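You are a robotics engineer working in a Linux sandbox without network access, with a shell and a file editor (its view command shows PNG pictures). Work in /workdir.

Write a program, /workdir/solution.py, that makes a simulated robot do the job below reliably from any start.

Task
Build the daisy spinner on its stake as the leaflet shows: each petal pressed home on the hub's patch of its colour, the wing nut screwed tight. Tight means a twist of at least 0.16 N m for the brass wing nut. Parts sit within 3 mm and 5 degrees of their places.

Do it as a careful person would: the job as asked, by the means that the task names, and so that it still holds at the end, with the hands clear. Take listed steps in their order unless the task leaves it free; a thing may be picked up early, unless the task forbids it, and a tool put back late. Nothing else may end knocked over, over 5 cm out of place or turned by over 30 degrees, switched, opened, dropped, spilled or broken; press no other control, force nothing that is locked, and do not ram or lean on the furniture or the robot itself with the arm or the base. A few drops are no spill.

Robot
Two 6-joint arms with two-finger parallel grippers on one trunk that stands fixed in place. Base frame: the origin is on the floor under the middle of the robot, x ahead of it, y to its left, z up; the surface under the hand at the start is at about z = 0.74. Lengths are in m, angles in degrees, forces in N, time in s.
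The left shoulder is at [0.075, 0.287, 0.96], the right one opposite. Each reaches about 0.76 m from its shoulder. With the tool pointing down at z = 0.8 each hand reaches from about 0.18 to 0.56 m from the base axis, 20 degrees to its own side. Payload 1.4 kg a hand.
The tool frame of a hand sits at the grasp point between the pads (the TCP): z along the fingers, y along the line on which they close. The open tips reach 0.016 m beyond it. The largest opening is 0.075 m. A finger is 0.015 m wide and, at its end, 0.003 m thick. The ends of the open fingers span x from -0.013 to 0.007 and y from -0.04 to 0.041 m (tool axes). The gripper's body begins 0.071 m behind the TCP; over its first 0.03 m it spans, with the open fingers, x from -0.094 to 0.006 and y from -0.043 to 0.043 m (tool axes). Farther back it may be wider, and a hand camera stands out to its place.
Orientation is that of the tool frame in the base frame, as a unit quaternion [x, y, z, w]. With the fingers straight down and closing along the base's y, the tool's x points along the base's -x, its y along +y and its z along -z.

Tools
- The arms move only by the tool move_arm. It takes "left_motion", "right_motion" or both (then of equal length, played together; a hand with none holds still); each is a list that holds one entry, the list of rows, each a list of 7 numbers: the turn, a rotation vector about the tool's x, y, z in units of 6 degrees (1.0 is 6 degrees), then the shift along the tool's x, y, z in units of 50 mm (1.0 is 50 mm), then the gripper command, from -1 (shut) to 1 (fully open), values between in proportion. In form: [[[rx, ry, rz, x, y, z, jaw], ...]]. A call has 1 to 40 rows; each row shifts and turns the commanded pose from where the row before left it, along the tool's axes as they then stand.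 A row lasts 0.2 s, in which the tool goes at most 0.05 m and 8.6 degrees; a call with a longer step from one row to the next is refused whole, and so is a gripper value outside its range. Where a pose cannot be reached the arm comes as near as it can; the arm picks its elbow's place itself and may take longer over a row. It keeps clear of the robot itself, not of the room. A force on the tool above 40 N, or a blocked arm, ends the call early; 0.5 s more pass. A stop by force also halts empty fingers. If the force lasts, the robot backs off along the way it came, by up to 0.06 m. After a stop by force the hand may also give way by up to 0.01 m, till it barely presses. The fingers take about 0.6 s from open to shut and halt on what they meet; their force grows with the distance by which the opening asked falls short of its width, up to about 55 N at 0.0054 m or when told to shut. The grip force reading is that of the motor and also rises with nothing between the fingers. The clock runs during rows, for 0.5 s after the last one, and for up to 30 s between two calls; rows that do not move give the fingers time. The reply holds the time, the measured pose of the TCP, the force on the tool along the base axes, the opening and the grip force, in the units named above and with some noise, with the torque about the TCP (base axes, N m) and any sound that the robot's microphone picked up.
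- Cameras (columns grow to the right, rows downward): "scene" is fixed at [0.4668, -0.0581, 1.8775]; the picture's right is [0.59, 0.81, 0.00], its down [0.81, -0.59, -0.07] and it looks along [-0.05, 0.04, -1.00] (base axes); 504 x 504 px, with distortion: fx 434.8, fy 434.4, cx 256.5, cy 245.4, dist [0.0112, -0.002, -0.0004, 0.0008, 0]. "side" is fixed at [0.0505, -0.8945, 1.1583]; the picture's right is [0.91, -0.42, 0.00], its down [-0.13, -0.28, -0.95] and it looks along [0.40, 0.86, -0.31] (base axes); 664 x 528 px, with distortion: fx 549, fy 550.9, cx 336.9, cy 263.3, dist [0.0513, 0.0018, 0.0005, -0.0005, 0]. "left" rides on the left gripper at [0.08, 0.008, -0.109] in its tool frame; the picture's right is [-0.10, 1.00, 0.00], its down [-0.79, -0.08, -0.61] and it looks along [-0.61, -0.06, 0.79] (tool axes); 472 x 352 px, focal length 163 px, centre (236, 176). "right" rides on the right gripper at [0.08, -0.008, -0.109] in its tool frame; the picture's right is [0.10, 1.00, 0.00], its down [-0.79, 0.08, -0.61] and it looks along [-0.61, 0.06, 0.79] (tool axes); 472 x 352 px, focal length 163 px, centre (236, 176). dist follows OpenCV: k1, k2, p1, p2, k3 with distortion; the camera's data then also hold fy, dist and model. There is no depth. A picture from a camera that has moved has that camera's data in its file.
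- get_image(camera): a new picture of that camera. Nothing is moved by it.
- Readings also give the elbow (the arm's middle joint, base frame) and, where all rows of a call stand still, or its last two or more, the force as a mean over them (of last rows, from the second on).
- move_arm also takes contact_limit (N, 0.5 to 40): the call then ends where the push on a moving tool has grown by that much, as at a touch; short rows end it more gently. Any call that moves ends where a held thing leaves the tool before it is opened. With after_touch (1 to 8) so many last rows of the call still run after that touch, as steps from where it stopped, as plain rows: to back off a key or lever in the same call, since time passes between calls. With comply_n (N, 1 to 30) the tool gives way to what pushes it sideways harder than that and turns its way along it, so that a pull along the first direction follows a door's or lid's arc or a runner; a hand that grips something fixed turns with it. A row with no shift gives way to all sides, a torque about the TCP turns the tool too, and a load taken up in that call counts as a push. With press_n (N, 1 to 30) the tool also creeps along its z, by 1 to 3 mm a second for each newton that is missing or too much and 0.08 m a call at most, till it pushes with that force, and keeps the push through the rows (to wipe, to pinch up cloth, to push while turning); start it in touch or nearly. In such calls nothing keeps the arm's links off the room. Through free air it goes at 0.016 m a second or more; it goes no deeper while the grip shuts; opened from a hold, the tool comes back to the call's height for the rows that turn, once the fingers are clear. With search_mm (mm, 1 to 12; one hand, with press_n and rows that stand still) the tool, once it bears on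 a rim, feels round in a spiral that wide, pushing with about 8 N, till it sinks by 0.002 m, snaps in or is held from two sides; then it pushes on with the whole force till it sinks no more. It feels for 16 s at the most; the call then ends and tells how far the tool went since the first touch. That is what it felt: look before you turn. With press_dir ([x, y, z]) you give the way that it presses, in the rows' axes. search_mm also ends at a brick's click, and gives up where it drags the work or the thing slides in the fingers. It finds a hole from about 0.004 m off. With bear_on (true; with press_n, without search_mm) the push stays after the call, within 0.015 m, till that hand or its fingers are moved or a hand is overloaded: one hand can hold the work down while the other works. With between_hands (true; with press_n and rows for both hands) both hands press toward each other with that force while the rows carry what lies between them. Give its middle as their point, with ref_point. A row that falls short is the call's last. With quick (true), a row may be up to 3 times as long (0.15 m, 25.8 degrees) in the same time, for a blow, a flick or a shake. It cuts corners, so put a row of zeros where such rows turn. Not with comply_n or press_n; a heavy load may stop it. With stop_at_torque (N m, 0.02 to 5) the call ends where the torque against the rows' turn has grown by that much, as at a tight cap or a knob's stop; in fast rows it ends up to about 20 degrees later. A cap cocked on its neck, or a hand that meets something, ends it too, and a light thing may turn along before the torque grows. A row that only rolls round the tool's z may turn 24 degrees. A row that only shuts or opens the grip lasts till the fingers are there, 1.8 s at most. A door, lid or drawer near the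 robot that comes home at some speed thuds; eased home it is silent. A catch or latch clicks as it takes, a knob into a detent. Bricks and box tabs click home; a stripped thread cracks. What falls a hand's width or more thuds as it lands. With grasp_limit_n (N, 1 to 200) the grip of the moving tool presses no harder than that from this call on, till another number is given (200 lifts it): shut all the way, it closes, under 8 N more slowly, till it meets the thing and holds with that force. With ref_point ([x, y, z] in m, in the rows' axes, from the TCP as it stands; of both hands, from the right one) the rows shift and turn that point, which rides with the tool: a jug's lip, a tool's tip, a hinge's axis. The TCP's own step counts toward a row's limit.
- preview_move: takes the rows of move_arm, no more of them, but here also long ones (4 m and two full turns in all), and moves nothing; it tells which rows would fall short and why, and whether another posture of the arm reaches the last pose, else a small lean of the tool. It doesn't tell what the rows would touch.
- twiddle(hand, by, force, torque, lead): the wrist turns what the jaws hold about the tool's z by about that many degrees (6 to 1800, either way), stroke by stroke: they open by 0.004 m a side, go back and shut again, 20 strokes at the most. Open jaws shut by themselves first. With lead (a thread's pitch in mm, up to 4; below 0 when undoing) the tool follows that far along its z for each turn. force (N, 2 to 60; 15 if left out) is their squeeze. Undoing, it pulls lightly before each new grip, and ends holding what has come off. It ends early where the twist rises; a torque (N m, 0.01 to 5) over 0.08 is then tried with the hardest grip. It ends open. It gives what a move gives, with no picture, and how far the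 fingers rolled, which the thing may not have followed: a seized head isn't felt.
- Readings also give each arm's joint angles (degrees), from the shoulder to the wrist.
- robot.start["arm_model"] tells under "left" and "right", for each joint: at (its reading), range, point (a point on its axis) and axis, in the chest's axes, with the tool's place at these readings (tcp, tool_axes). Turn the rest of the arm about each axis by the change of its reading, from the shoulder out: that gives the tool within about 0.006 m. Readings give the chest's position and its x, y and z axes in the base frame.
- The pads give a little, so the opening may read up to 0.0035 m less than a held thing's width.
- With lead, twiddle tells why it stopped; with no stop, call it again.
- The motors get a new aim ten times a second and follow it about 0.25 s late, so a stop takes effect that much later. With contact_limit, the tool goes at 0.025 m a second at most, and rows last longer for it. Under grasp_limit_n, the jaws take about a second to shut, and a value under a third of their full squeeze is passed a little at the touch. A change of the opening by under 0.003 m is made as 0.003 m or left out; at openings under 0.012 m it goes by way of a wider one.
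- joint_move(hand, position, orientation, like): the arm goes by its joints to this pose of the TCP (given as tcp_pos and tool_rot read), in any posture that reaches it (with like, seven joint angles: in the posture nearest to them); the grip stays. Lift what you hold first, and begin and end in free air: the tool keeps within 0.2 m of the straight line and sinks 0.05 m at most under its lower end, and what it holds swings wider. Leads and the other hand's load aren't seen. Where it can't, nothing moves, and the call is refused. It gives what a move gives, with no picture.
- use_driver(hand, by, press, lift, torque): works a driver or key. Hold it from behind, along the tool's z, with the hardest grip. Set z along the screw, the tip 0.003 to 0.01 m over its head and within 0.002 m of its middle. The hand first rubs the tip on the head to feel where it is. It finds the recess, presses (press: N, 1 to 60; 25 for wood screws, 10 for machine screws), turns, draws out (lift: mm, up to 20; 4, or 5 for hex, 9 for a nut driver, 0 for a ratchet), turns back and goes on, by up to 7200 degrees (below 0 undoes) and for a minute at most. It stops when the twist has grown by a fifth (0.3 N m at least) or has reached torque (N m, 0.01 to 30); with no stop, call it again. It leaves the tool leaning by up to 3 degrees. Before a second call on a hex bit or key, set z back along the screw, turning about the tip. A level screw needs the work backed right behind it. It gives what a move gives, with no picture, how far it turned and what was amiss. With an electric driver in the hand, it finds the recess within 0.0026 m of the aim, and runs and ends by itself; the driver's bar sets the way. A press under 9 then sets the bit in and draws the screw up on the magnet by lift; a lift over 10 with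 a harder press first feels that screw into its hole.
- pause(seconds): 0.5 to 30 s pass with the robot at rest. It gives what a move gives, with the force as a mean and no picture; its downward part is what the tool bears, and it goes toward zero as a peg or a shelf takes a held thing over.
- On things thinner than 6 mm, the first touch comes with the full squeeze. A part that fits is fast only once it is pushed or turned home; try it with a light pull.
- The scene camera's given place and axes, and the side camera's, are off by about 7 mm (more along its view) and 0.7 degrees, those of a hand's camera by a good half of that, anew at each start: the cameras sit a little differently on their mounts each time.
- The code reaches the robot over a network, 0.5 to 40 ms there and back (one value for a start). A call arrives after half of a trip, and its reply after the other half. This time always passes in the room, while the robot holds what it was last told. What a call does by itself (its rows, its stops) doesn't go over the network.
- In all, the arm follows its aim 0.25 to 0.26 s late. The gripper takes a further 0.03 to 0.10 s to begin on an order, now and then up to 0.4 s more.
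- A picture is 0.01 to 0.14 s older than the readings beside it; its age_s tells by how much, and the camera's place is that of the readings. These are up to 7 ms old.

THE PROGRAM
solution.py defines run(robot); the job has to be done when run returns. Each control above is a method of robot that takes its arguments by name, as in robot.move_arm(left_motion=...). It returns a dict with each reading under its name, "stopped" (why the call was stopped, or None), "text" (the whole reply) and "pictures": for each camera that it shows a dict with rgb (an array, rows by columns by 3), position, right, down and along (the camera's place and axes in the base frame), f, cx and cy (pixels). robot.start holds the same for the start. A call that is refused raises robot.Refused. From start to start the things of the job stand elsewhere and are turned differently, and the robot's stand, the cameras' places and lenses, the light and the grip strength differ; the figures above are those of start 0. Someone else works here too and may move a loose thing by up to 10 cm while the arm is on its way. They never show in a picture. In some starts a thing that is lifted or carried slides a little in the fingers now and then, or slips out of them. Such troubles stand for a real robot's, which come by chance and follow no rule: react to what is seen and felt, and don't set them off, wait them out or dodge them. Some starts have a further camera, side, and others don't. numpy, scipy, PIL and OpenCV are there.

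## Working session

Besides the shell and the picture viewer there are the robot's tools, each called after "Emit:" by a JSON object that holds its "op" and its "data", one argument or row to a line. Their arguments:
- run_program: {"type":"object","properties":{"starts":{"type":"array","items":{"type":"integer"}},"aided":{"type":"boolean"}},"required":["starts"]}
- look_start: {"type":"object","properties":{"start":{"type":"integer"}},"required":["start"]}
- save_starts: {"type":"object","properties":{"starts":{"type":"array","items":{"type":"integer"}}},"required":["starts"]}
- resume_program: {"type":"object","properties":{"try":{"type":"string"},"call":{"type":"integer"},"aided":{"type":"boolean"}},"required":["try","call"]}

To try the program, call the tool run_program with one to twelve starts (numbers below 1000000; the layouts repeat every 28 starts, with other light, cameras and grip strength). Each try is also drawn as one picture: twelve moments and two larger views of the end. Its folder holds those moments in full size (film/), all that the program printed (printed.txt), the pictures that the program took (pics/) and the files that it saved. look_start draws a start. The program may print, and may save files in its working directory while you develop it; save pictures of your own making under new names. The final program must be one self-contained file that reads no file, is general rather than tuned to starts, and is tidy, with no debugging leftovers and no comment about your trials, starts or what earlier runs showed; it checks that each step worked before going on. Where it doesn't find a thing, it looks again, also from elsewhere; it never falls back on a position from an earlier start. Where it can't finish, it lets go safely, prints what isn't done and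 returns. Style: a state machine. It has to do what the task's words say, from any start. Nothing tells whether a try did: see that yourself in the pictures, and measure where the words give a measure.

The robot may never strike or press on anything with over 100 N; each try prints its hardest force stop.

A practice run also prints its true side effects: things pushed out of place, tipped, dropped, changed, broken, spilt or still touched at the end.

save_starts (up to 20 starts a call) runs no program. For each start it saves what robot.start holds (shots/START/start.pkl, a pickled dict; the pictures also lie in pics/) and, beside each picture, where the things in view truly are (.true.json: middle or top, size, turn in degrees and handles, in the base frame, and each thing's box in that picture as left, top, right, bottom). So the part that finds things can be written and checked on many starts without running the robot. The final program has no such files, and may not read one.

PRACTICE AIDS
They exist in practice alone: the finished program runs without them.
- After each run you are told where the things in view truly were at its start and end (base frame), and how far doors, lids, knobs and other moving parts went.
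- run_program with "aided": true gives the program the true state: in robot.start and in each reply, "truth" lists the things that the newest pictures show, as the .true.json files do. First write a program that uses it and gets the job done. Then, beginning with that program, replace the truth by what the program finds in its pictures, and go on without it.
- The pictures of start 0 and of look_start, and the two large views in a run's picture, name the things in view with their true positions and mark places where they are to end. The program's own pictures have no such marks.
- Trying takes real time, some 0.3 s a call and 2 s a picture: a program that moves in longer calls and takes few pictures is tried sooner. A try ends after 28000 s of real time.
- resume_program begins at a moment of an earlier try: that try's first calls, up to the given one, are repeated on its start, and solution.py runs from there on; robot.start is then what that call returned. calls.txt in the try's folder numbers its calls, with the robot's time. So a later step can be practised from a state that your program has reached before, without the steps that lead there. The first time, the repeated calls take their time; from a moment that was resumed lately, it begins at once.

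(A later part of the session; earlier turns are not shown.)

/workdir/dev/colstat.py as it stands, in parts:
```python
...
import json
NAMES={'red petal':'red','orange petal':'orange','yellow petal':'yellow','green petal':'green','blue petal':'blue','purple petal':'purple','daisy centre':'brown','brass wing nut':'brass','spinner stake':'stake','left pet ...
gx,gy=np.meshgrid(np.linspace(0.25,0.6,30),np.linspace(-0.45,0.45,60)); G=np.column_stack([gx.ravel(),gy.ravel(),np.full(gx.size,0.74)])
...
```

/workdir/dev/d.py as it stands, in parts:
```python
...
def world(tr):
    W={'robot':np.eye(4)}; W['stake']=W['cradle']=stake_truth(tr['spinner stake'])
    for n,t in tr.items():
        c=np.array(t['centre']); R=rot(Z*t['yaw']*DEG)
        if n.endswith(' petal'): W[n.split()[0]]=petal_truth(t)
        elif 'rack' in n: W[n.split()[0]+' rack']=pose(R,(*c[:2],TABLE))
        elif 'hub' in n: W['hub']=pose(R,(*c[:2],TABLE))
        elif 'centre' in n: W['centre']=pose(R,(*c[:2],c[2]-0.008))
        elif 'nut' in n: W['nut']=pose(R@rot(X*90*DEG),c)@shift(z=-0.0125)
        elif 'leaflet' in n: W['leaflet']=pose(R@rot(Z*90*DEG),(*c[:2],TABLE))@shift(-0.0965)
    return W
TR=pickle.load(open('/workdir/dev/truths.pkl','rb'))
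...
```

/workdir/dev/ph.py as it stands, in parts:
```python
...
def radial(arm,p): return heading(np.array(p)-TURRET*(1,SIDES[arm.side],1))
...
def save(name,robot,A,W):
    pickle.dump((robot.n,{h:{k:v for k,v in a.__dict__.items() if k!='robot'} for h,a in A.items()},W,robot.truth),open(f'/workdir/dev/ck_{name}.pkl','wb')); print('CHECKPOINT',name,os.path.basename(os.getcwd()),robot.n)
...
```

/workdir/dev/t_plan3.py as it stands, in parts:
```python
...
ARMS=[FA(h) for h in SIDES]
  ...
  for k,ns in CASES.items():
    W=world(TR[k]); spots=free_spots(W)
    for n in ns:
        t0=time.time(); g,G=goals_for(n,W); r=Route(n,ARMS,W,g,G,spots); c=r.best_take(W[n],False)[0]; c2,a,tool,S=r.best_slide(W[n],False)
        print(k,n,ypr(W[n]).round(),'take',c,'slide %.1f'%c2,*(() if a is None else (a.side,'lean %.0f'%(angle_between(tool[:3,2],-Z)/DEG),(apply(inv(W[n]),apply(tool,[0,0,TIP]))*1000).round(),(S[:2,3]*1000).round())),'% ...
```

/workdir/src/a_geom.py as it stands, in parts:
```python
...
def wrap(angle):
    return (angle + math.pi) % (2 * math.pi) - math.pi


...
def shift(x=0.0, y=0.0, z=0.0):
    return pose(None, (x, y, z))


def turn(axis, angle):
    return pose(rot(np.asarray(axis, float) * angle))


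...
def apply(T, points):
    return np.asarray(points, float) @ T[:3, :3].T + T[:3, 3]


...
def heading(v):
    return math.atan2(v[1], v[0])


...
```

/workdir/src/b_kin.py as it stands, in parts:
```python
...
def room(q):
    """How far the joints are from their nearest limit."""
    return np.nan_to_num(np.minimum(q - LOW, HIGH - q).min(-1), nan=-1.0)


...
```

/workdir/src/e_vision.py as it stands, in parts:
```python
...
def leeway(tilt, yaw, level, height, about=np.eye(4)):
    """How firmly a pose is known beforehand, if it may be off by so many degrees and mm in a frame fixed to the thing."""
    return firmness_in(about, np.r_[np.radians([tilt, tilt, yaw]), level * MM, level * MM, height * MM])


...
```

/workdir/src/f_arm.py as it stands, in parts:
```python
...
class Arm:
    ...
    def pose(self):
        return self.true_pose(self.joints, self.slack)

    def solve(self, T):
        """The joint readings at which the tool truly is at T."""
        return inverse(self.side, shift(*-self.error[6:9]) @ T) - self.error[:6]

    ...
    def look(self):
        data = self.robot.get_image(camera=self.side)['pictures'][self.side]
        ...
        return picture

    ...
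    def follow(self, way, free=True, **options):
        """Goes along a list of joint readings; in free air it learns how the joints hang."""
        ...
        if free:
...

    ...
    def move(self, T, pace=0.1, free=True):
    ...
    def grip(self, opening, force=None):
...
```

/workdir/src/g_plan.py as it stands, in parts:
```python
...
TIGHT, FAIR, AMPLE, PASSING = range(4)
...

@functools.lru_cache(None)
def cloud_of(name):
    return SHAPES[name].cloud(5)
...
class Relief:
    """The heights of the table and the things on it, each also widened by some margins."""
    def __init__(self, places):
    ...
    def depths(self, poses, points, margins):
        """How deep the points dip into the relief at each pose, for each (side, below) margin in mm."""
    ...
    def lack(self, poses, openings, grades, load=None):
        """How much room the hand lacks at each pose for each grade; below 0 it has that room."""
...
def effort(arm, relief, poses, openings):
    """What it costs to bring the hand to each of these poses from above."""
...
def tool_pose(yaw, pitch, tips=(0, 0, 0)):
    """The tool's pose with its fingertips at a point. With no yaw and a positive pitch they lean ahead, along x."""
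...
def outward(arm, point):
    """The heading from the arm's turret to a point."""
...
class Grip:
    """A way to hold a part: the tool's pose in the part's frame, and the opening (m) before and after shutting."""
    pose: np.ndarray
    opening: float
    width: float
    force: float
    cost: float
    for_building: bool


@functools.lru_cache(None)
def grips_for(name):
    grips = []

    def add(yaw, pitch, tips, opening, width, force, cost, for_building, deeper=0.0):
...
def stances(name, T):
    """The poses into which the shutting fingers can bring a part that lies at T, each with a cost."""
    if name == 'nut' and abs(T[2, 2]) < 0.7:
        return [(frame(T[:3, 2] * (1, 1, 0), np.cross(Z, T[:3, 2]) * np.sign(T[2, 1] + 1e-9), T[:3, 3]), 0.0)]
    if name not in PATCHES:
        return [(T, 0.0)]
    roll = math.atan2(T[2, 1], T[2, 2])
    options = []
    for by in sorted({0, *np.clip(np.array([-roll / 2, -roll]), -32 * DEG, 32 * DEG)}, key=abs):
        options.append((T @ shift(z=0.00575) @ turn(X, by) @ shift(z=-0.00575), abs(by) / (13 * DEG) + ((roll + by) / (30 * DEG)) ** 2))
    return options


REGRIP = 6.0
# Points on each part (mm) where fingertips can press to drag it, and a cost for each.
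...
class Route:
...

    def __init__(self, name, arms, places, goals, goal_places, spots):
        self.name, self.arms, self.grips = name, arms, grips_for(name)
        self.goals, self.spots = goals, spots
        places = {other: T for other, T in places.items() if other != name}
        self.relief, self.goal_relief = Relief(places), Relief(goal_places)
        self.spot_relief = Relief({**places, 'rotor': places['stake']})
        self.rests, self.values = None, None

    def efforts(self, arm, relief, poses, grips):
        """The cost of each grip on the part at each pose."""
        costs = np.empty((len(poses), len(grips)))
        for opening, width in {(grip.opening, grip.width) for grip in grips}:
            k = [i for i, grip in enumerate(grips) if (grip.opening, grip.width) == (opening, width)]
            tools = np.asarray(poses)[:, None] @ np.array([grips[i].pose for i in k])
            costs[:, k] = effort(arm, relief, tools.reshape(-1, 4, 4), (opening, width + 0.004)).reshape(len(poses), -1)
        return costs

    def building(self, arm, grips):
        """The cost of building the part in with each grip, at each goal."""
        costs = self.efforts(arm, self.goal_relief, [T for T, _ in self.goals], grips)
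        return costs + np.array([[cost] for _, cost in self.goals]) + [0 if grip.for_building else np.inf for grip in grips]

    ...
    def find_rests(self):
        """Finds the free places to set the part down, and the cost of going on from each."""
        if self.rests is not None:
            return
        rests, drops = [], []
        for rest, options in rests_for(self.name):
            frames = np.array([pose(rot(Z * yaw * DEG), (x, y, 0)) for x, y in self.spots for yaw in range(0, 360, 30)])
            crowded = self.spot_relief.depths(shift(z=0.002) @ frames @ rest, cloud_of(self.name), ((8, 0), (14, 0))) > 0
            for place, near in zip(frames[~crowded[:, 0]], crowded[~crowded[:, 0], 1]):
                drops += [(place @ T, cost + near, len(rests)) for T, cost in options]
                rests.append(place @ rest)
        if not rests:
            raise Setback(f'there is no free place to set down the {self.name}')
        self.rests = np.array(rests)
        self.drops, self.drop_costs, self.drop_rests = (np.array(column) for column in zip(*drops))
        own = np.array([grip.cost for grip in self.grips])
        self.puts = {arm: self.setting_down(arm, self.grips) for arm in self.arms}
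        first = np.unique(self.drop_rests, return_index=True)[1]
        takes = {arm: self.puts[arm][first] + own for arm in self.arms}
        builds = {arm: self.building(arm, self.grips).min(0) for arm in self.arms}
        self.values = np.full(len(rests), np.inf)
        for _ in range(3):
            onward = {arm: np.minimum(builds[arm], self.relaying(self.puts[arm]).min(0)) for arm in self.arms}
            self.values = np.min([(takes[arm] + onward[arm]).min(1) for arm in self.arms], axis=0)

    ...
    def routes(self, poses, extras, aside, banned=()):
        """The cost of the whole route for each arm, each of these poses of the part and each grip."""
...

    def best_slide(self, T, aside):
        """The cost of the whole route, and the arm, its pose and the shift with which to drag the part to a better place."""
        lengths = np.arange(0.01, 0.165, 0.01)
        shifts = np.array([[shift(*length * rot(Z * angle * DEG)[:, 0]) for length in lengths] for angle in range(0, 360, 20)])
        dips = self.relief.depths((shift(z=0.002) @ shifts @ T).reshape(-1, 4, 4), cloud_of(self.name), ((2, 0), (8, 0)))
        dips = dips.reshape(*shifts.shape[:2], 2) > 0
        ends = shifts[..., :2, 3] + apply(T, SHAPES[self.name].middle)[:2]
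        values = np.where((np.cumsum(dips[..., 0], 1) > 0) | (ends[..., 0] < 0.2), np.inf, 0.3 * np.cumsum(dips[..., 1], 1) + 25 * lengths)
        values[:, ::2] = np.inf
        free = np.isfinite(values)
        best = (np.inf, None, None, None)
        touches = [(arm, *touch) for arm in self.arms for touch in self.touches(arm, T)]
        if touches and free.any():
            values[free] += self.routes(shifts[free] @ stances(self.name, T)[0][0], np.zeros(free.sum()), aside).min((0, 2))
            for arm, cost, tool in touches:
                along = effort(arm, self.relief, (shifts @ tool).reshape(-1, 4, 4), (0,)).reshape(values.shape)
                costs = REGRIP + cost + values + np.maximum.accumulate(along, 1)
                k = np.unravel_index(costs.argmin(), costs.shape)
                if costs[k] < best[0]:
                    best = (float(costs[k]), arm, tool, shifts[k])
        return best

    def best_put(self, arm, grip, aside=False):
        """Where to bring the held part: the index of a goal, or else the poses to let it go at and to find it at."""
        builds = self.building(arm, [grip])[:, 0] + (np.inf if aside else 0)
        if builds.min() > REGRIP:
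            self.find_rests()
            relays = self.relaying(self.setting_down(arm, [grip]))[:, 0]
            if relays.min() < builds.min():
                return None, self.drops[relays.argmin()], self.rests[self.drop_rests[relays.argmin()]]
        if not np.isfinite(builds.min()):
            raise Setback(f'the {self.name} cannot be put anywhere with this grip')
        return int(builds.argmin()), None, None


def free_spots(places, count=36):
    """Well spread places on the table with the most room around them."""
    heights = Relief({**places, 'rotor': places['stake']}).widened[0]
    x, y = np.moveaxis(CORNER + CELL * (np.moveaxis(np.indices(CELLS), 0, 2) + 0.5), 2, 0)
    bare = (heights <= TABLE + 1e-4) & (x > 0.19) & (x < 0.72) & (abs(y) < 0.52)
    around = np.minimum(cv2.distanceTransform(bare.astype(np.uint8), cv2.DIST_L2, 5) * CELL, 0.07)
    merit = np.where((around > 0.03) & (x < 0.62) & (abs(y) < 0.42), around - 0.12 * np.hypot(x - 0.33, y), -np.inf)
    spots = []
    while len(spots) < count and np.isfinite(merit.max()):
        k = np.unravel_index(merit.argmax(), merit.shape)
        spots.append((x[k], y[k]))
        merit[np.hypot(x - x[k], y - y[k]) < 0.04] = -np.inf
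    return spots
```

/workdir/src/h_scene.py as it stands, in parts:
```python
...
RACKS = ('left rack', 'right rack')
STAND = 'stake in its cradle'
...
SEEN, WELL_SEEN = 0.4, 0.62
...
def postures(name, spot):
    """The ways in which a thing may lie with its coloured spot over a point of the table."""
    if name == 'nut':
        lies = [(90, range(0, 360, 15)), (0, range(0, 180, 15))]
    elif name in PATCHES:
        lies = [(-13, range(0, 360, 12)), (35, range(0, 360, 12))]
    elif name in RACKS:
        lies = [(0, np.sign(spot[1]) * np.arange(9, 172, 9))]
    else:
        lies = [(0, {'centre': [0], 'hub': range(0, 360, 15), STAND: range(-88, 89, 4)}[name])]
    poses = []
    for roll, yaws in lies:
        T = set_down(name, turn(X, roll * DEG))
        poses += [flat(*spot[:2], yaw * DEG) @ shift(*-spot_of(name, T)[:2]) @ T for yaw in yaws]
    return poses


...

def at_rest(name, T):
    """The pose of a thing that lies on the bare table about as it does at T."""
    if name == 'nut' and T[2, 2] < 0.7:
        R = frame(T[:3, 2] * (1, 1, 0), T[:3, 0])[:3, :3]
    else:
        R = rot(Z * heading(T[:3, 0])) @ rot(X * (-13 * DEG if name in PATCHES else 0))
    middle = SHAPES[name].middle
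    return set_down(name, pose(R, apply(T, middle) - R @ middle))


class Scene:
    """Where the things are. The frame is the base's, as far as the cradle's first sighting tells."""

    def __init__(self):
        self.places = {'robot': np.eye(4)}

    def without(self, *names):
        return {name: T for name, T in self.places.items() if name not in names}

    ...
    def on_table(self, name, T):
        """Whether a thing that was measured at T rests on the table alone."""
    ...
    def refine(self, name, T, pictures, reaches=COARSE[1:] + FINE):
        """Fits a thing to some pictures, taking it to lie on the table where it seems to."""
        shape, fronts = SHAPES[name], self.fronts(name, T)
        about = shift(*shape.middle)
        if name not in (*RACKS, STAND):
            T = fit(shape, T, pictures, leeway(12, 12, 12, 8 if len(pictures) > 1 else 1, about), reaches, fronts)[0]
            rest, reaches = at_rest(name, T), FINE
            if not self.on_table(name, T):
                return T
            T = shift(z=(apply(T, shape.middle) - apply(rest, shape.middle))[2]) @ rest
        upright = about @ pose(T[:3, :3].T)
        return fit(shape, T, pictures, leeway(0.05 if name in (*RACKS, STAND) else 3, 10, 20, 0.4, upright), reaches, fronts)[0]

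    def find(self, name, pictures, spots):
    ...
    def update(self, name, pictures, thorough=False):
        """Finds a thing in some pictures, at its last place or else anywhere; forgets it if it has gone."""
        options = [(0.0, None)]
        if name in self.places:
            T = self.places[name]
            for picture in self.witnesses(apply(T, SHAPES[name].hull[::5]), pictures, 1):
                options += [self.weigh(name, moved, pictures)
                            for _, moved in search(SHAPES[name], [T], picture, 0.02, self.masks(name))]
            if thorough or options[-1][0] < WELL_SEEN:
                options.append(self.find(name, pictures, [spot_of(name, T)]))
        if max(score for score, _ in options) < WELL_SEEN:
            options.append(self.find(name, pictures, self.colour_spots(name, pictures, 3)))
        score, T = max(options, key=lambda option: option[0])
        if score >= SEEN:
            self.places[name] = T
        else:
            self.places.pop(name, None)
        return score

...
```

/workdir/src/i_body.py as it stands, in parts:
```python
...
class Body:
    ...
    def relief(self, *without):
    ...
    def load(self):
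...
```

```bash
cd /workdir; grep -rh "heard" runs/*/printed.txt | cut -c1-160 | sort | uniq -c | sort -rn | head -5; python3 - <<'E'
s=open('/workdir/src/g_plan.py').read()
a=s.index("    roll = math.atan2(T[2, 1], T[2, 2])"); b=s.index("REGRIP = 6.0")
s=s[:a]+'''    roll, options = math.atan2(T[2, 1], T[2, 2]) / DEG, []
    for to in sorted({round(np.clip(roll, -34, 34)), -30, -21, -7, 0, 11, 21, 30}, key=lambda to: abs(to - roll)):
        if abs(to - roll) < 36 or (abs(to - roll) < 45 and abs(roll) < 20):
            rolled = T @ shift(z=0.00575) @ turn(X, (to - roll) * DEG) @ shift(z=-0.00575)
            rise = max(0.0, 0.0137 * abs(math.sin(to * DEG)) - 0.004) if abs(to) > 15 else 0.0
            options.append((shift(z=rise) @ rolled, abs(to - roll) / 13 + (to / 20) ** 2))
    return options or [(T, np.inf)]


'''+s[b:]
s=s.replace("""    for_building: bool

""","""    for_building: bool

    @property
    def release(self):
        return min(self.opening - 0.001, self.width + 0.0085)

""")
s=s.replace("""    def efforts(self, arm, relief, poses, grips):""","""    def efforts(self, arm, relief, poses, grips, letting_go=False):""")
s=s.replace("""            costs[:, k] = effort(arm, relief, tools.reshape(-1, 4, 4), (opening, width + 0.004)).reshape(len(poses), -1)""","""            openings = (grips[k[0]].release, width) if letting_go else (opening, width + 0.004)
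            costs[:, k] = effort(arm, relief, tools.reshape(-1, 4, 4), openings).reshape(len(poses), -1)""")
s=s.replace("[T for T, _ in self.goals], grips)","[T for T, _ in self.goals], grips, letting_go=True)")
s=s.replace("""    def __init__(self, name, arms, places, goals, goal_places, spots):
        self.name, self.arms, self.grips = name, arms, grips_for(name)
        self.goals, self.spots = goals, spots
        places = {other: T for other, T in places.items() if other != name}
        self.relief, self.goal_relief = Relief(places), Relief(goal_places)
        self.spot_relief = Relief({**places, 'rotor': places['stake']})
        self.rests, self.values = None, None
""","""    def __init__(self, name, arms, places, goals, goal_places):
        self.name, self.arms, self.grips = name, arms, grips_for(name)
        self.places, self.goals = places, goals
        self.relief, self.goal_relief = Relief(places), Relief(goal_places)
        self.rests = None
""")
s=s.replace("""        rests, drops = [], []
""","""        self.spot_relief = Relief({**self.places, 'rotor': self.places['stake']})
        rests, drops, spots = [], [], free_spots(self.spot_relief)
""").replace("for x, y in self.spots for","for x, y in spots for")
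s=s.replace("def free_spots(places, count=36):","def free_spots(relief, count=36):").replace("""    heights = Relief({**places, 'rotor': places['stake']}).widened[0]
""","""    heights = relief.widened[0]
""")
a=s.index("    def best_slide("); b=s.index("    def best_put(")
s=s[:a]+'''    def best_slide(self, T, aside):
        """The cost of the whole route, and the arm, its pose and the shift with which to drag the part to a better place."""
        lengths, cloud, rest = np.arange(0.01, 0.165, 0.01), cloud_of(self.name), at_rest(self.name, T)
        shifts = np.array([[shift(*length * rot(Z * angle * DEG)[:, 0]) for length in lengths] for angle in range(0, 360, 20)])

        def dips(P, side):
            return self.relief.depths((shifts @ P).reshape(-1, 4, 4), cloud, ((side, -2.5),)).reshape(shifts.shape[:2])

        caught = np.maximum.accumulate(dips(T, 0), 1) > np.maximum(0, self.relief.dips(apply(T, cloud)).max() - lengths / 5)
        ends = shifts[..., :2, 3] + apply(T, SHAPES[self.name].middle)[:2]
        values = np.where(caught | (dips(rest, 4) > 0) | (ends[..., 0] < 0.2), np.inf, 25 * lengths)
        values += 0.3 * np.cumsum(dips(T, 8) > 0, 1)
        values[:, ::2] = np.inf
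        free = np.isfinite(values)
        best = (np.inf, None, None, None)
        touches = [(arm, *touch) for arm in self.arms for touch in self.touches(arm, T)]
        if touches and free.any():
            values[free] += self.routes(shifts[free] @ rest, np.zeros(free.sum()), aside).min((0, 2))
            for arm, cost, tool in touches:
                along = effort(arm, self.relief, (shifts @ tool).reshape(-1, 4, 4), (0,)).reshape(values.shape)
                costs = REGRIP + cost + values + np.maximum.accumulate(along, 1)
                k = np.unravel_index(costs.argmin(), costs.shape)
                if costs[k] < best[0]:
                    best = (float(costs[k]), arm, tool, shifts[k])
        return best

'''+s[b:]
t=open('/workdir/src/h_scene.py').read()
a=t.index("def at_rest("); b=t.index("class Scene:")
s=s.replace("@functools.lru_cache(None)\ndef rests_for",t[a:b]+"@functools.lru_cache(None)\ndef rests_for"); t=t[:a]+t[b:]
t=t.replace("lies = [(-13, range(0, 360, 12)), (35, range(0, 360, 12))]","lies = [(roll, range(0, 360, 12)) for roll in (-13, -60, 30)]")
t=t.replace("""        if score >= SEEN:
            self.places[name] = T
        else:""","""        if score >= SEEN:
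            self.places[name] = at_rest(name, T) if name in RACKS or self.on_table(name, T) else T
        else:""")
t=t.replace("leeway(0.05 if name in (*RACKS, STAND) else 3, 10, 20, 0.4, upright), reaches, fronts)[0]","leeway(tilt, 10, 20, height, upright), reaches, fronts)[0]")
t=t.replace("        upright = about @ pose(T[:3, :3].T)\n","        upright = about @ pose(T[:3, :3].T)\n        tilt, height = {STAND: (0.05, 0.2), **dict.fromkeys(RACKS, (0.3, 1.5))}.get(name, (3, 1))\n")
open('/workdir/src/g_plan.py','w').write(s); open('/workdir/src/h_scene.py','w').write(t)
E
sed -i 's/; spots=free_spots(W)//; s/Route(n,ARMS,W,g,G,spots)/Route(n,ARMS,{m:T for m,T in W.items() if m!=n},g,G)/' dev/t_plan3.py; python3 dev/t_plan3.py
cat > dev/t11.py <<'E'
__name__='x'
exec(open('/workdir/dev/t_plan3.py').read())
seen=set()
for k in range(28):
    W=world(TR[k]); c=W['stake'][:3,3]; key=tuple(c.round(2))
    if key in seen: continue
    seen.add(key); R=Relief({n:W[n] for n in ('robot','leaflet') if n in W}); out=[]
    for a in ARMS:
        ys=np.arange(-140,141,5); o=[]
        for P in (8,14,20,26,32,38,44):
            T=np.array([tool_pose(outward(a,c)+y*DEG,P*DEG,c+0.087*Z) for y in ys]); ok=(room(a.solve(T))>3*DEG)&(R.lack(T,(0.06,),(AMPLE,))[:,0]<0)
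            lab=ndimage.label(ok)[0]; 
            if ok.any(): m=lab==np.bincount(lab[ok]).argmax(); o.append('%d'%(ys[m].max()-ys[m].min()))
            else: o.append('-')
        out.append(','.join(o))
    print(k,c[:2],out)
E
python3 dev/t11.py
```

```text
      1    ! 129 heard: snap
0 nut [112.   0.  90. 457.  46. 748.] take inf slide 18.0 left lean 12 [-1. 10.  7.] [-56.  21.] 3.2s
5 nut [-81.   0.  90. 570. 157. 748.] take inf slide 16.2 left lean 24 [ 0. 12.  6.] [-20.  35.] 2.6s
8 nut [-47.   0.  90. 677. 134. 748.] take inf slide 18.4 left lean 36 [ 0. 12.  6.] [-30.  52.] 3.1s
8 red [176.   0. -13. 443. -35. 741.] take 11.822155357906244 slide 8.3 right lean 0 [21. -1. 13.] [-10. -17.] 1.6s
2 orange [-142.    0.  -13.  611.  123.  741.] take 4.6217010139540395 slide 11.4 left lean 24 [22. -1. 16.] [-46.  39.] 0.1s
4 orange [-163.    0.  -13.  775.   -6.  741.] take inf slide 24.3 right lean 46 [85. -0. 12.] [-92. -77.] 1.6s
9 orange [-120.    0.  -13.  711.  422.  741.] take 12.8251575076042 slide inf 0.1s
9 red [-122.    0.  -22.  662.   26.  741.] take inf slide 23.8 right lean 36 [22. -1. 16.] [-17. -98.] 1.4s
14 orange [-135.    0.  -13.  717.  142.  741.] take 20.475612318444377 slide inf 1.2s
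15 orange [ 61.   0. -13. 671.  -4. 741.] take inf slide 24.9 left lean 46 [23. -1. 16.] [-19.  -7.] 1.2s
18 orange [-85.   0. -69. 547. 374. 753.] take inf slide inf 0.1s
10 red [-96.   0. -13. 596.  54. 741.] take 6.212624519723442 slide inf 0.1s
23 red [ -79.    0.  -51.  534. -141.  751.] take inf slide 18.6 right lean 12 [22. -5. 17.] [ -24. -138.] 1.1s
11 yellow [  73.    0.  -50.  229. -201.  744.] take inf slide inf 0.1s
12 purple [-61.   0. -18. 607. 170. 742.] take inf slide 19.5 left lean 24 [23. -1. 15.] [15. 13.] 1.1s
13 centre [ 26.   0.   0. 247. -85. 740.] take 4.270664805123303 slide inf 0.2s
19 centre [155.   0.   0. 437. -62. 740.] take inf slide inf 0.1s
24 hub [ 86.   0.   0. 208. 193. 740.] take inf slide 7.1 left lean 15 [-1. -0. 26.] [ 15. -13.] 0.3s
27 blue [-121.    0.  -13.  675.  -64.  741.] take 13.619736925474443 slide inf 1.3s
0 [0.53 0.  ] ['-,-,70,110,130,140,140', '-,-,70,110,130,140,140']
1 [0.48 0.05] ['220,220,210,190,190,180,170', '-,-,100,130,140,140,150']
2 [0.48 0.  ] ['45,180,170,170,170,170,160', '45,180,170,170,170,170,160']
3 [0.47 0.1 ] ['220,220,210,210,200,190,180', '-,-,-,70,100,120,120']
4 [ 0.55 -0.05] ['-,-,-,-,60,90,100', '-,-,90,120,140,140,140']
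5 [0.57 0.1 ] ['-,-,80,120,130,140,140', '-,-,-,-,-,-,50']
6 [ 0.48 -0.05] ['-,-,100,130,140,140,150', '220,220,210,190,190,180,170']
7 [0.48 0.12] ['220,220,210,210,200,190,180', '-,-,-,-,70,100,110']
8 [0.58 0.1 ] ['-,-,70,110,130,140,140', '-,-,-,-,-,-,50']
9 [0.57 0.15] ['-,-,120,140,150,150,150', '-,-,-,-,-,-,-']
10 [0.47 0.05] ['220,220,210,200,190,180,170', '-,-,110,130,140,140,150']
14 [0.58 0.05] ['-,-,-,80,110,120,130', '-,-,-,-,-,60,90']
15 [0.58 0.  ] ['-,-,-,-,70,100,110', '-,-,-,-,70,100,110']
21 [0.52 0.1 ] ['220,200,180,180,170,170,170', '-,-,-,-,30,80,100']
24 [0.42 0.1 ] ['220,220,210,200,200,190,180', '-,-,110,130,140,150,150']
26 [0.53 0.05] ['-,100,140,150,160,160,160', '-,-,-,50,90,110,120']
```

```bash
cd /workdir; cat > solution.py <<'E'
__name__='x'
exec(open('/workdir/dev/ph2.py').read())
def run(robot):
    robot=Spy(robot); A,W=load('nut11',robot); a=A[W['side']]; c=W['c']; z=W['z']; P=32*DEG; rad=radial(a,c)
    def yaw():
        a.look(); return robot.truth['brass wing nut']['yaw']
    def rep(): return rad+wrap(2*(yaw()*DEG-rad-40*DEG))/2+40*DEG
    def at(y,dz=0,dx=0): return tool_pose(y,P,c+(z+0.007+dz)*Z-dx*rot(Z*y)[:,0])
    def to(y,dx=0):
        now=rad+wrap(heading(-a.pose[:3,0])-rad); a.follow([a.solve(at(v,0,dx)) for v in np.linspace(now,y,3+int(abs(y-now)/(7*DEG)))[1:]]); a.move(at(y,0,dx),0.03)
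    try:
        y0=W['y0']; P=W['P']; a.grip(0,40)
        try: a.follow([a.solve(at(y,-0.0015)) for y in np.linspace(y0,y0-178*DEG,31)[1:]],free=False,stop_at_torque=0.15)
        except Setback as e: print(e)
        print({k:v for k,v in a.reply.items() if not k.startswith(('left','right','chest','text'))})
        a.grip(0.06); w0=yaw(); print('stop at',w0,np.degrees(rad)); P=32*DEG
        for alpha,dx,steps in ((45,0,6),(45,0.003,6),(65,0.003,5),(80,0.003,6),(90,0.003,8)):
            y=rep()-alpha*DEG; to(y,dx); m0=a.moment[2]; before=yaw(); a.grip(0,200); out=['grip w%.1f M%.2f %.0f'%(a.width*1000,a.moment[2]-m0,yaw()-before)]
            for k in range(1,steps+1):
                a.follow([a.solve(at(y-4*k*DEG,-0.0015,dx))]*2,free=False); out.append('w%.1f M%.2f %.0f'%(a.width*1000,a.moment[2]-m0,yaw()-before))
                if a.moment[2]-m0>0.7: break
            a.grip(0.06); print(alpha,dx,'m0',m0,'from',before,out,'end',yaw()-before,robot.truth['spinner stake']['centre'],robot.truth['spinner stake']['tilt'])
            y=rep(); to(y); a.grip(0,200)
            for k in range(1,16):
                if wrap((yaw()-w0)*DEG)>-2*DEG: break
                a.follow([a.solve(at(y+4*k*DEG,-0.0015))]*2,free=False)
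            a.grip(0.06)
    except Exception:
        import traceback; traceback.print_exc()
E
```

```text
(no output)
```

Emit:
{"op": "resume_program", "data": {
  "try": "028_start1",
  "call": 359,
  "aided": true
}}

```text
start 1: the program ran to its end; ended at 576 s after 30 calls; force stops 0; side effects: none; picture: runs/034_start1/film.png
truly, at the start (base frame, m): spinner hub middle [0.305, 0.17, 0.752], turned -129.0 degrees; daisy centre middle [0.557, -0.079, 0.748], turned 40.0 degrees; red petal middle [0.498, -0.153, 0.749], turned -162.0 degrees; orange petal middle [0.428, 0.317, 0.771], turned 30.0 degrees; yellow petal middle [0.267, -0.277, 0.748], turned -82.0 degrees; green petal middle [0.224, 0.346, 0.748], turned 52.0 degrees; blue petal middle [0.381, -0.054, 0.748], turned 83.0 degrees; purple petal middle [0.427, 0.143, 0.748], turned -10.0 degrees; brass wing nut middle [0.28, -0.118, 0.748], turned -73.0 degrees; spinner stake middle [0.358, 0.05, 0.787], turned -90.0 degrees; right petal rack middle [0.427, -0.229, 0.754], turned -99.0 degrees; left petal rack middle [0.365, 0.309, 0.754], turned 90.0 degrees; daisy spinner leaflet middle [0.724, 0.12, 0.873], turned -93.0 degrees
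truly, at the end (base frame, m): spinner hub middle [0.469, 0.05, 0.79], turned -12.0 degrees; daisy centre middle [0.473, 0.05, 0.81], turned -27.0 degrees; red petal middle [0.498, -0.153, 0.749], turned -162.0 degrees; orange petal middle [0.521, 0.108, 0.785], turned -10.0 degrees; yellow petal middle [0.267, -0.277, 0.748], turned -82.0 degrees; green petal middle [0.224, 0.346, 0.748], turned 52.0 degrees; blue petal middle [0.381, -0.054, 0.748], turned 83.0 degrees; purple petal middle [0.427, 0.143, 0.748], turned -10.0 degrees; brass wing nut middle [0.477, 0.05, 0.831], turned -120.0 degrees; spinner stake middle [0.354, 0.05, 0.812], turned -90.0 degrees; daisy spinner leaflet middle [0.724, 0.12, 0.873], turned -93.0 degrees; right petal rack middle [0.427, -0.229, 0.754], turned -99.0 degrees; left petal rack middle [0.364, 0.309, 0.754], turned 89.0 degrees
 petal', 'centre': [0.498, -0.153, 0.749], 'size': [0.122, 0.043, 0.025], 'yaw': -162.0, 'tilt': 7, 'foot_top_z': [0.733, 0.766]}, {'name': 'orange petal', 'centre': [0.426, 0.11, 0.792], 'size': [0.075, 0.11, 0.025], 'yaw': 71.0, 'tilt': 2, 'foot_top_z': [0.777, 0.807]}, {'name': 'yellow petal', 'centre': [0.267, -0.277, 0.748], 'size': [0.075, 0.11, 0.025], 'yaw': -82.0, 'tilt': 13, 'foot_top_z': [0.723, 0.773]}, {'name': 'green petal', 'centre': [0.224, 0.346, 0.748], 'size': [0.122, 0.043, 0.025], 'yaw': 52.0, 'tilt': 13, 'foot_top_z': [0.73, 0.766]}, {'name': 'blue petal', 'centre': [0.381, -0.054, 0.748], 'size': [0.075, 0.11, 0.025], 'yaw': 83.0, 'tilt': 13, 'foot_top_z': [0.722, 0.774]}, {'name': 'purple petal', 'centre': [0.427, 0.143, 0.748], 'size': [0.075, 0.11, 0.025], 'yaw': -10.0, 'tilt': 21, 'foot_top_z': [0.715, 0.782]}, {'name': 'brass wing nut', 'centre': [0.476, 0.05, 0.83], 'size':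 [0.046, 0.017, 0.025], 'yaw': -106.0, 'tilt': 0, 'foot_top_z': [0.817, 0.842]}, {'name': 'spinner stake', 'centre': [0.358, 0.05, 0.788], 'size': [0.03, 0.265, 0.083], 'yaw': -90.0, 'tilt': 0, 'foot_top_z': [0.746, 0.829]}, {'name': 'daisy spinner leaflet', 'centre': [0.724, 0.12, 0.873], 'size': [0.42, 0.193, 0.265], 'yaw': -93.0, 'tilt': 0, 'foot_top_z': [0.74, 1.005]}, {'name': 'left petal rack', 'centre': [0.364, 0.309, 0.754], 'size': [0.12, 0.18, 0.029], 'yaw': 89.0, 'tilt': 0, 'foot_top_z': [0.74, 0.769]}, {'name': 'right petal rack', 'centre': [0.427, -0.229, 0.754], 'size': [0.12, 0.18, 0.029], 'yaw': -99.0, 'tilt': 0, 'foot_top_z': [0.74, 0.769]}], 'pictures': {}}
stop at -106.0 -30.88220666504328
45 0 m0 0.01 from -106.0 ['grip w16.9 M0.80 -15', 'w16.9 M1.21 -16'] end -15.0 [0.358, 0.05, 0.787] 0
   ! 389 stopped in row 3 (left hand): the held thing left the tool; the commanded pose is now the measured one
Traceback (most recent call last):
  File "solution.py", line 26, in run
    a.follow([a.solve(at(y+4*k*DEG,-0.0015))]*2,free=False)
    ~~~~~~~~^^^^^^^^^^^^^^^^^^^^^^^^^^^^^^^^^^^^^^^^^^^^^^^
  File "/workdir/src/f_arm.py", line 141, in follow
    self.play(self.commands(list(way) + [way[-1]]), **options)
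    ~~~~~~~~~^^^^^^^^^^^^^^^^^^^^^^^^^^^^^^^^^^^^^^^^^^^^^^^^^
  File "/workdir/src/f_arm.py", line 121, in play
    raise Setback(f"the {self.side} arm was stopped: {reply['stopped'] or 'out of reach'}")
x.Setback: the left arm was stopped: stopped in row 3 (left hand): the held thing left the tool; the commanded pose is now the measured one
```

```bash
cd /workdir; ls runs/034_start1/pics | tail -12 | tr '\n' ' '; tail -14 runs/034_start1/calls.txt | cut -c1-150; python3 - <<'E'
from PIL import Image
import numpy as np,glob
f=sorted(glob.glob('runs/034_start1/pics/*left.png'))[-10:]
ims=[np.array(Image.open(x).convert('RGB').crop((136,70,336,270)).resize((300,300),Image.BICUBIC)) for x in f]
Image.fromarray(np.vstack([np.hstack(ims[:5]),np.hstack(ims[5:])])).save('view/a.png')
E
```

```text
431_left.json 431_left.png 433_left.json 433_left.png 435_left.json 435_left.png 437_left.json 437_left.png 439_left.json 439_left.png 442_left.json 442_left.png 376 567.3 s move_arm
377 568.4 s move_arm
378 568.4 s get_image
379 569.6 s move_arm
380 569.6 s get_image
381 570.8 s move_arm
382 570.8 s get_image
383 571.9 s move_arm
384 572.0 s get_image
385 573.1 s move_arm
386 573.1 s get_image
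387 574.3 s move_arm
388 574.3 s get_image
389 576.0 s move_arm
```

View /workdir/view/a.png

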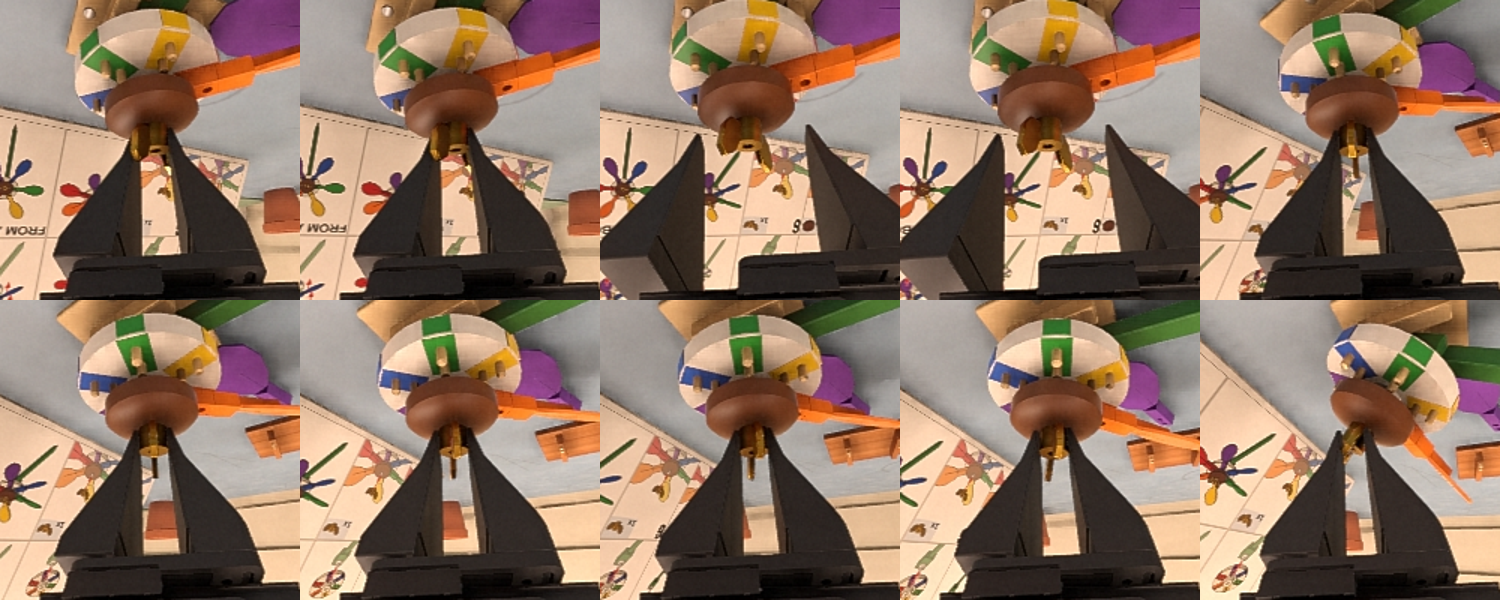

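```bash
cd /workdir
cat > solution.py <<'E'
__name__='x'
exec(open('/workdir/dev/ph2.py').read())
def run(robot):
    robot=Spy(robot); A,W=load('nut11',robot); a=A[W['side']]; c=W['c']; z=W['z']; rad=radial(a,c); P=W['P']
    def yaw():
        a.look(); return robot.truth['brass wing nut']['yaw']
    def near(y): return rad+wrap(2*(y-rad-10*DEG))/2+10*DEG
    def at(y,dz=0): return tool_pose(y,P,c+(z+0.004+dz)*Z+0.015*math.tan(P-25*DEG)*rot(Z*y)[:,0])
    def to(y):
        now=rad+wrap(heading(-a.pose[:3,0])-rad); a.follow([a.solve(at(v)) for v in np.linspace(now,y,3+int(abs(y-now)/(7*DEG)))[1:]]); a.move(at(y),0.03)
    def st(): t=robot.truth['spinner stake']; return t['centre'],t['tilt']
    def rundown(alpha,F,span):
        y=near(yaw()*DEG-alpha*DEG) if span<100 else W['y0']; to(y); b=yaw(); a.grip(0,F); w=a.width; s='free'
        try: a.follow([a.solve(at(v,-0.001)) for v in np.linspace(y,y-span*DEG,span//6)[1:]],free=False,stop_at_torque=0.12)
        except Setback as e: s=str(e)[-90:-40]
        print('run',alpha,'hand %.0f'%np.degrees(wrap(heading(-a.pose[:3,0])-y)),'nut',b,yaw(),'w %.1f %.1f'%(w*1000,a.width*1000),a.moment[2],s,st()); a.grip(0.06)
    try:
        rundown(0,30,178)
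        for alpha,F,P in ((62,30,36*DEG),(82,30,36*DEG),(45,30,36*DEG),(62,30,20*DEG),(72,50,42*DEG)):
            y=near(yaw()*DEG-alpha*DEG); to(y); m0=a.moment[2]; before=yaw(); a.grip(0,F); out=['grip w%.1f M%.2f %.0f'%(a.width*1000,a.moment[2]-m0,yaw())]
            for k in range(1,8):
                if a.moment[2]-m0>0.45: break
                a.follow([a.solve(at(y-3*k*DEG,-0.001))]*2,free=False); out.append('w%.1f M%.2f %.0f'%(a.width*1000,a.moment[2]-m0,yaw()))
            a.grip(0.06); print(alpha,F,'yaw %.0f'%np.degrees(y-rad),'m0',m0,'from',before,out,'end',yaw(),st())
            to(near(yaw()*DEG+65*DEG)); a.grip(0,30); print('  loosened',yaw(),a.width,st()); a.grip(0.06)
            rundown(88 if alpha!=82 else 0,25,60)
    except Exception:
        import traceback; traceback.print_exc()
E
```

```text
(no output)
```

Emit:
{"op": "resume_program", "data": {
  "try": "028_start1",
  "call": 359,
  "aided": true
}}

```text
start 1: the program ran to its end; ended at 666 s after 137 calls; force stops 0; side effects: none; picture: runs/035_start1/film.png
truly, at the start (base frame, m): spinner hub middle [0.305, 0.17, 0.752], turned -129.0 degrees; daisy centre middle [0.557, -0.079, 0.748], turned 40.0 degrees; red petal middle [0.498, -0.153, 0.749], turned -162.0 degrees; orange petal middle [0.428, 0.317, 0.771], turned 30.0 degrees; yellow petal middle [0.267, -0.277, 0.748], turned -82.0 degrees; green petal middle [0.224, 0.346, 0.748], turned 52.0 degrees; blue petal middle [0.381, -0.054, 0.748], turned 83.0 degrees; purple petal middle [0.427, 0.143, 0.748], turned -10.0 degrees; brass wing nut middle [0.28, -0.118, 0.748], turned -73.0 degrees; spinner stake middle [0.358, 0.05, 0.787], turned -90.0 degrees; right petal rack middle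 [0.427, -0.229, 0.754], turned -99.0 degrees; left petal rack middle [0.365, 0.309, 0.754], turned 90.0 degrees; daisy spinner leaflet middle [0.724, 0.12, 0.873], turned -93.0 degrees
truly, at the end (base frame, m): spinner hub middle [0.475, 0.05, 0.788], turned 68.0 degrees; daisy centre middle [0.475, 0.05, 0.808], turned 58.0 degrees; red petal middle [0.498, -0.153, 0.749], turned -162.0 degrees; orange petal middle [0.427, 0.111, 0.793], turned 70.0 degrees; yellow petal middle [0.267, -0.277, 0.748], turned -82.0 degrees; green petal middle [0.224, 0.346, 0.748], turned 52.0 degrees; blue petal middle [0.381, -0.054, 0.748], turned 83.0 degrees; purple petal middle [0.427, 0.143, 0.748], turned -10.0 degrees; brass wing nut middle [0.475, 0.05, 0.83], turned -119.0 degrees; spinner stake middle [0.358, 0.05, 0.787], turned -90.0 degrees; daisy spinner leaflet middle [0.724, 0.12, 0.873], turned -93.0 degrees; left petal rack middle [0.364, 0.309, 0.754], turned 89.0 degrees; right petal rack middle [0.427, -0.229, 0.754], turned -99.0 degrees
run 0 hand -124 nut 18.0 -108.0 w 15.1 15.1 -0.23 eft hand): the torque grew by the amount asked; th ([0.358, 0.049, 0.788], 0)
62 30 yaw 41 m0 0.01 from -108.0 ['grip w28.8 M0.77 -121'] end -121.0 ([0.358, 0.05, 0.787], 0)
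  loosened -121.0 0.041 ([0.358, 0.05, 0.79], 1)
run 88 hand -3 nut -121.0 -120.0 w 44.6 44.3 -0.23 eft hand): the torque grew by the amount asked; th ([0.357, 0.05, 0.788], 0)
82 30 yaw 8 m0 0.0 from -121.0 ['grip w44.3 M0.00 -121', 'w44.3 M0.37 -121', 'w44.3 M0.28 -121', 'w44.3 M0.36 -121', 'w44.3 M0.27 -121', 'w43.9 M0.25 -121', 'w43.9 M0.28 -121', 'w43.6 M0.23 -121'] end -121.0 ([0.357, 0.05, 0.787], 0)
  loosened -121.0 0.041 ([0.358, 0.05, 0.788], 0)
run 0 hand -6 nut -121.0 -121.0 w 16.2 15.8 -0.19 eft hand): the torque grew by the amount asked; th ([0.357, 0.05, 0.788], 0)
45 30 yaw 45 m0 0.0 from -121.0 ['grip w24.8 M0.86 -122'] end -121.0 ([0.358, 0.05, 0.787], 0)
  loosened -121.0 0.041 ([0.358, 0.05, 0.789], 0)
run 88 hand -3 nut -121.0 -120.0 w 44.3 44.3 -0.31 eft hand): the torque grew by the amount asked; th ([0.357, 0.05, 0.788], 1)
62 30 yaw 29 m0 0.03 from -120.0 ['grip w39.6 M0.04 -121', 'w39.6 M0.35 -121', 'w39.6 M0.75 -122'] end -121.0 ([0.358, 0.05, 0.787], 0)
  loosened -121.0 0.041 ([0.358, 0.05, 0.788], 0)
run 88 hand -2 nut -121.0 -121.0 w 44.6 44.3 -0.27 eft hand): the torque grew by the amount asked; th ([0.358, 0.051, 0.788], 1)
72 50 yaw 18 m0 -0.04 from -121.0 ['grip w42.5 M0.11 -121', 'w42.5 M0.71 -122'] end -121.0 ([0.357, 0.05, 0.787], 0)
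  loosened -121.0 0.041 ([0.358, 0.05, 0.788], 1)
run 88 hand -2 nut -121.0 -119.0 w 44.3 44.3 -0.31 eft hand): the torque grew by the amount asked; th ([0.358, 0.05, 0.788], 1)
```

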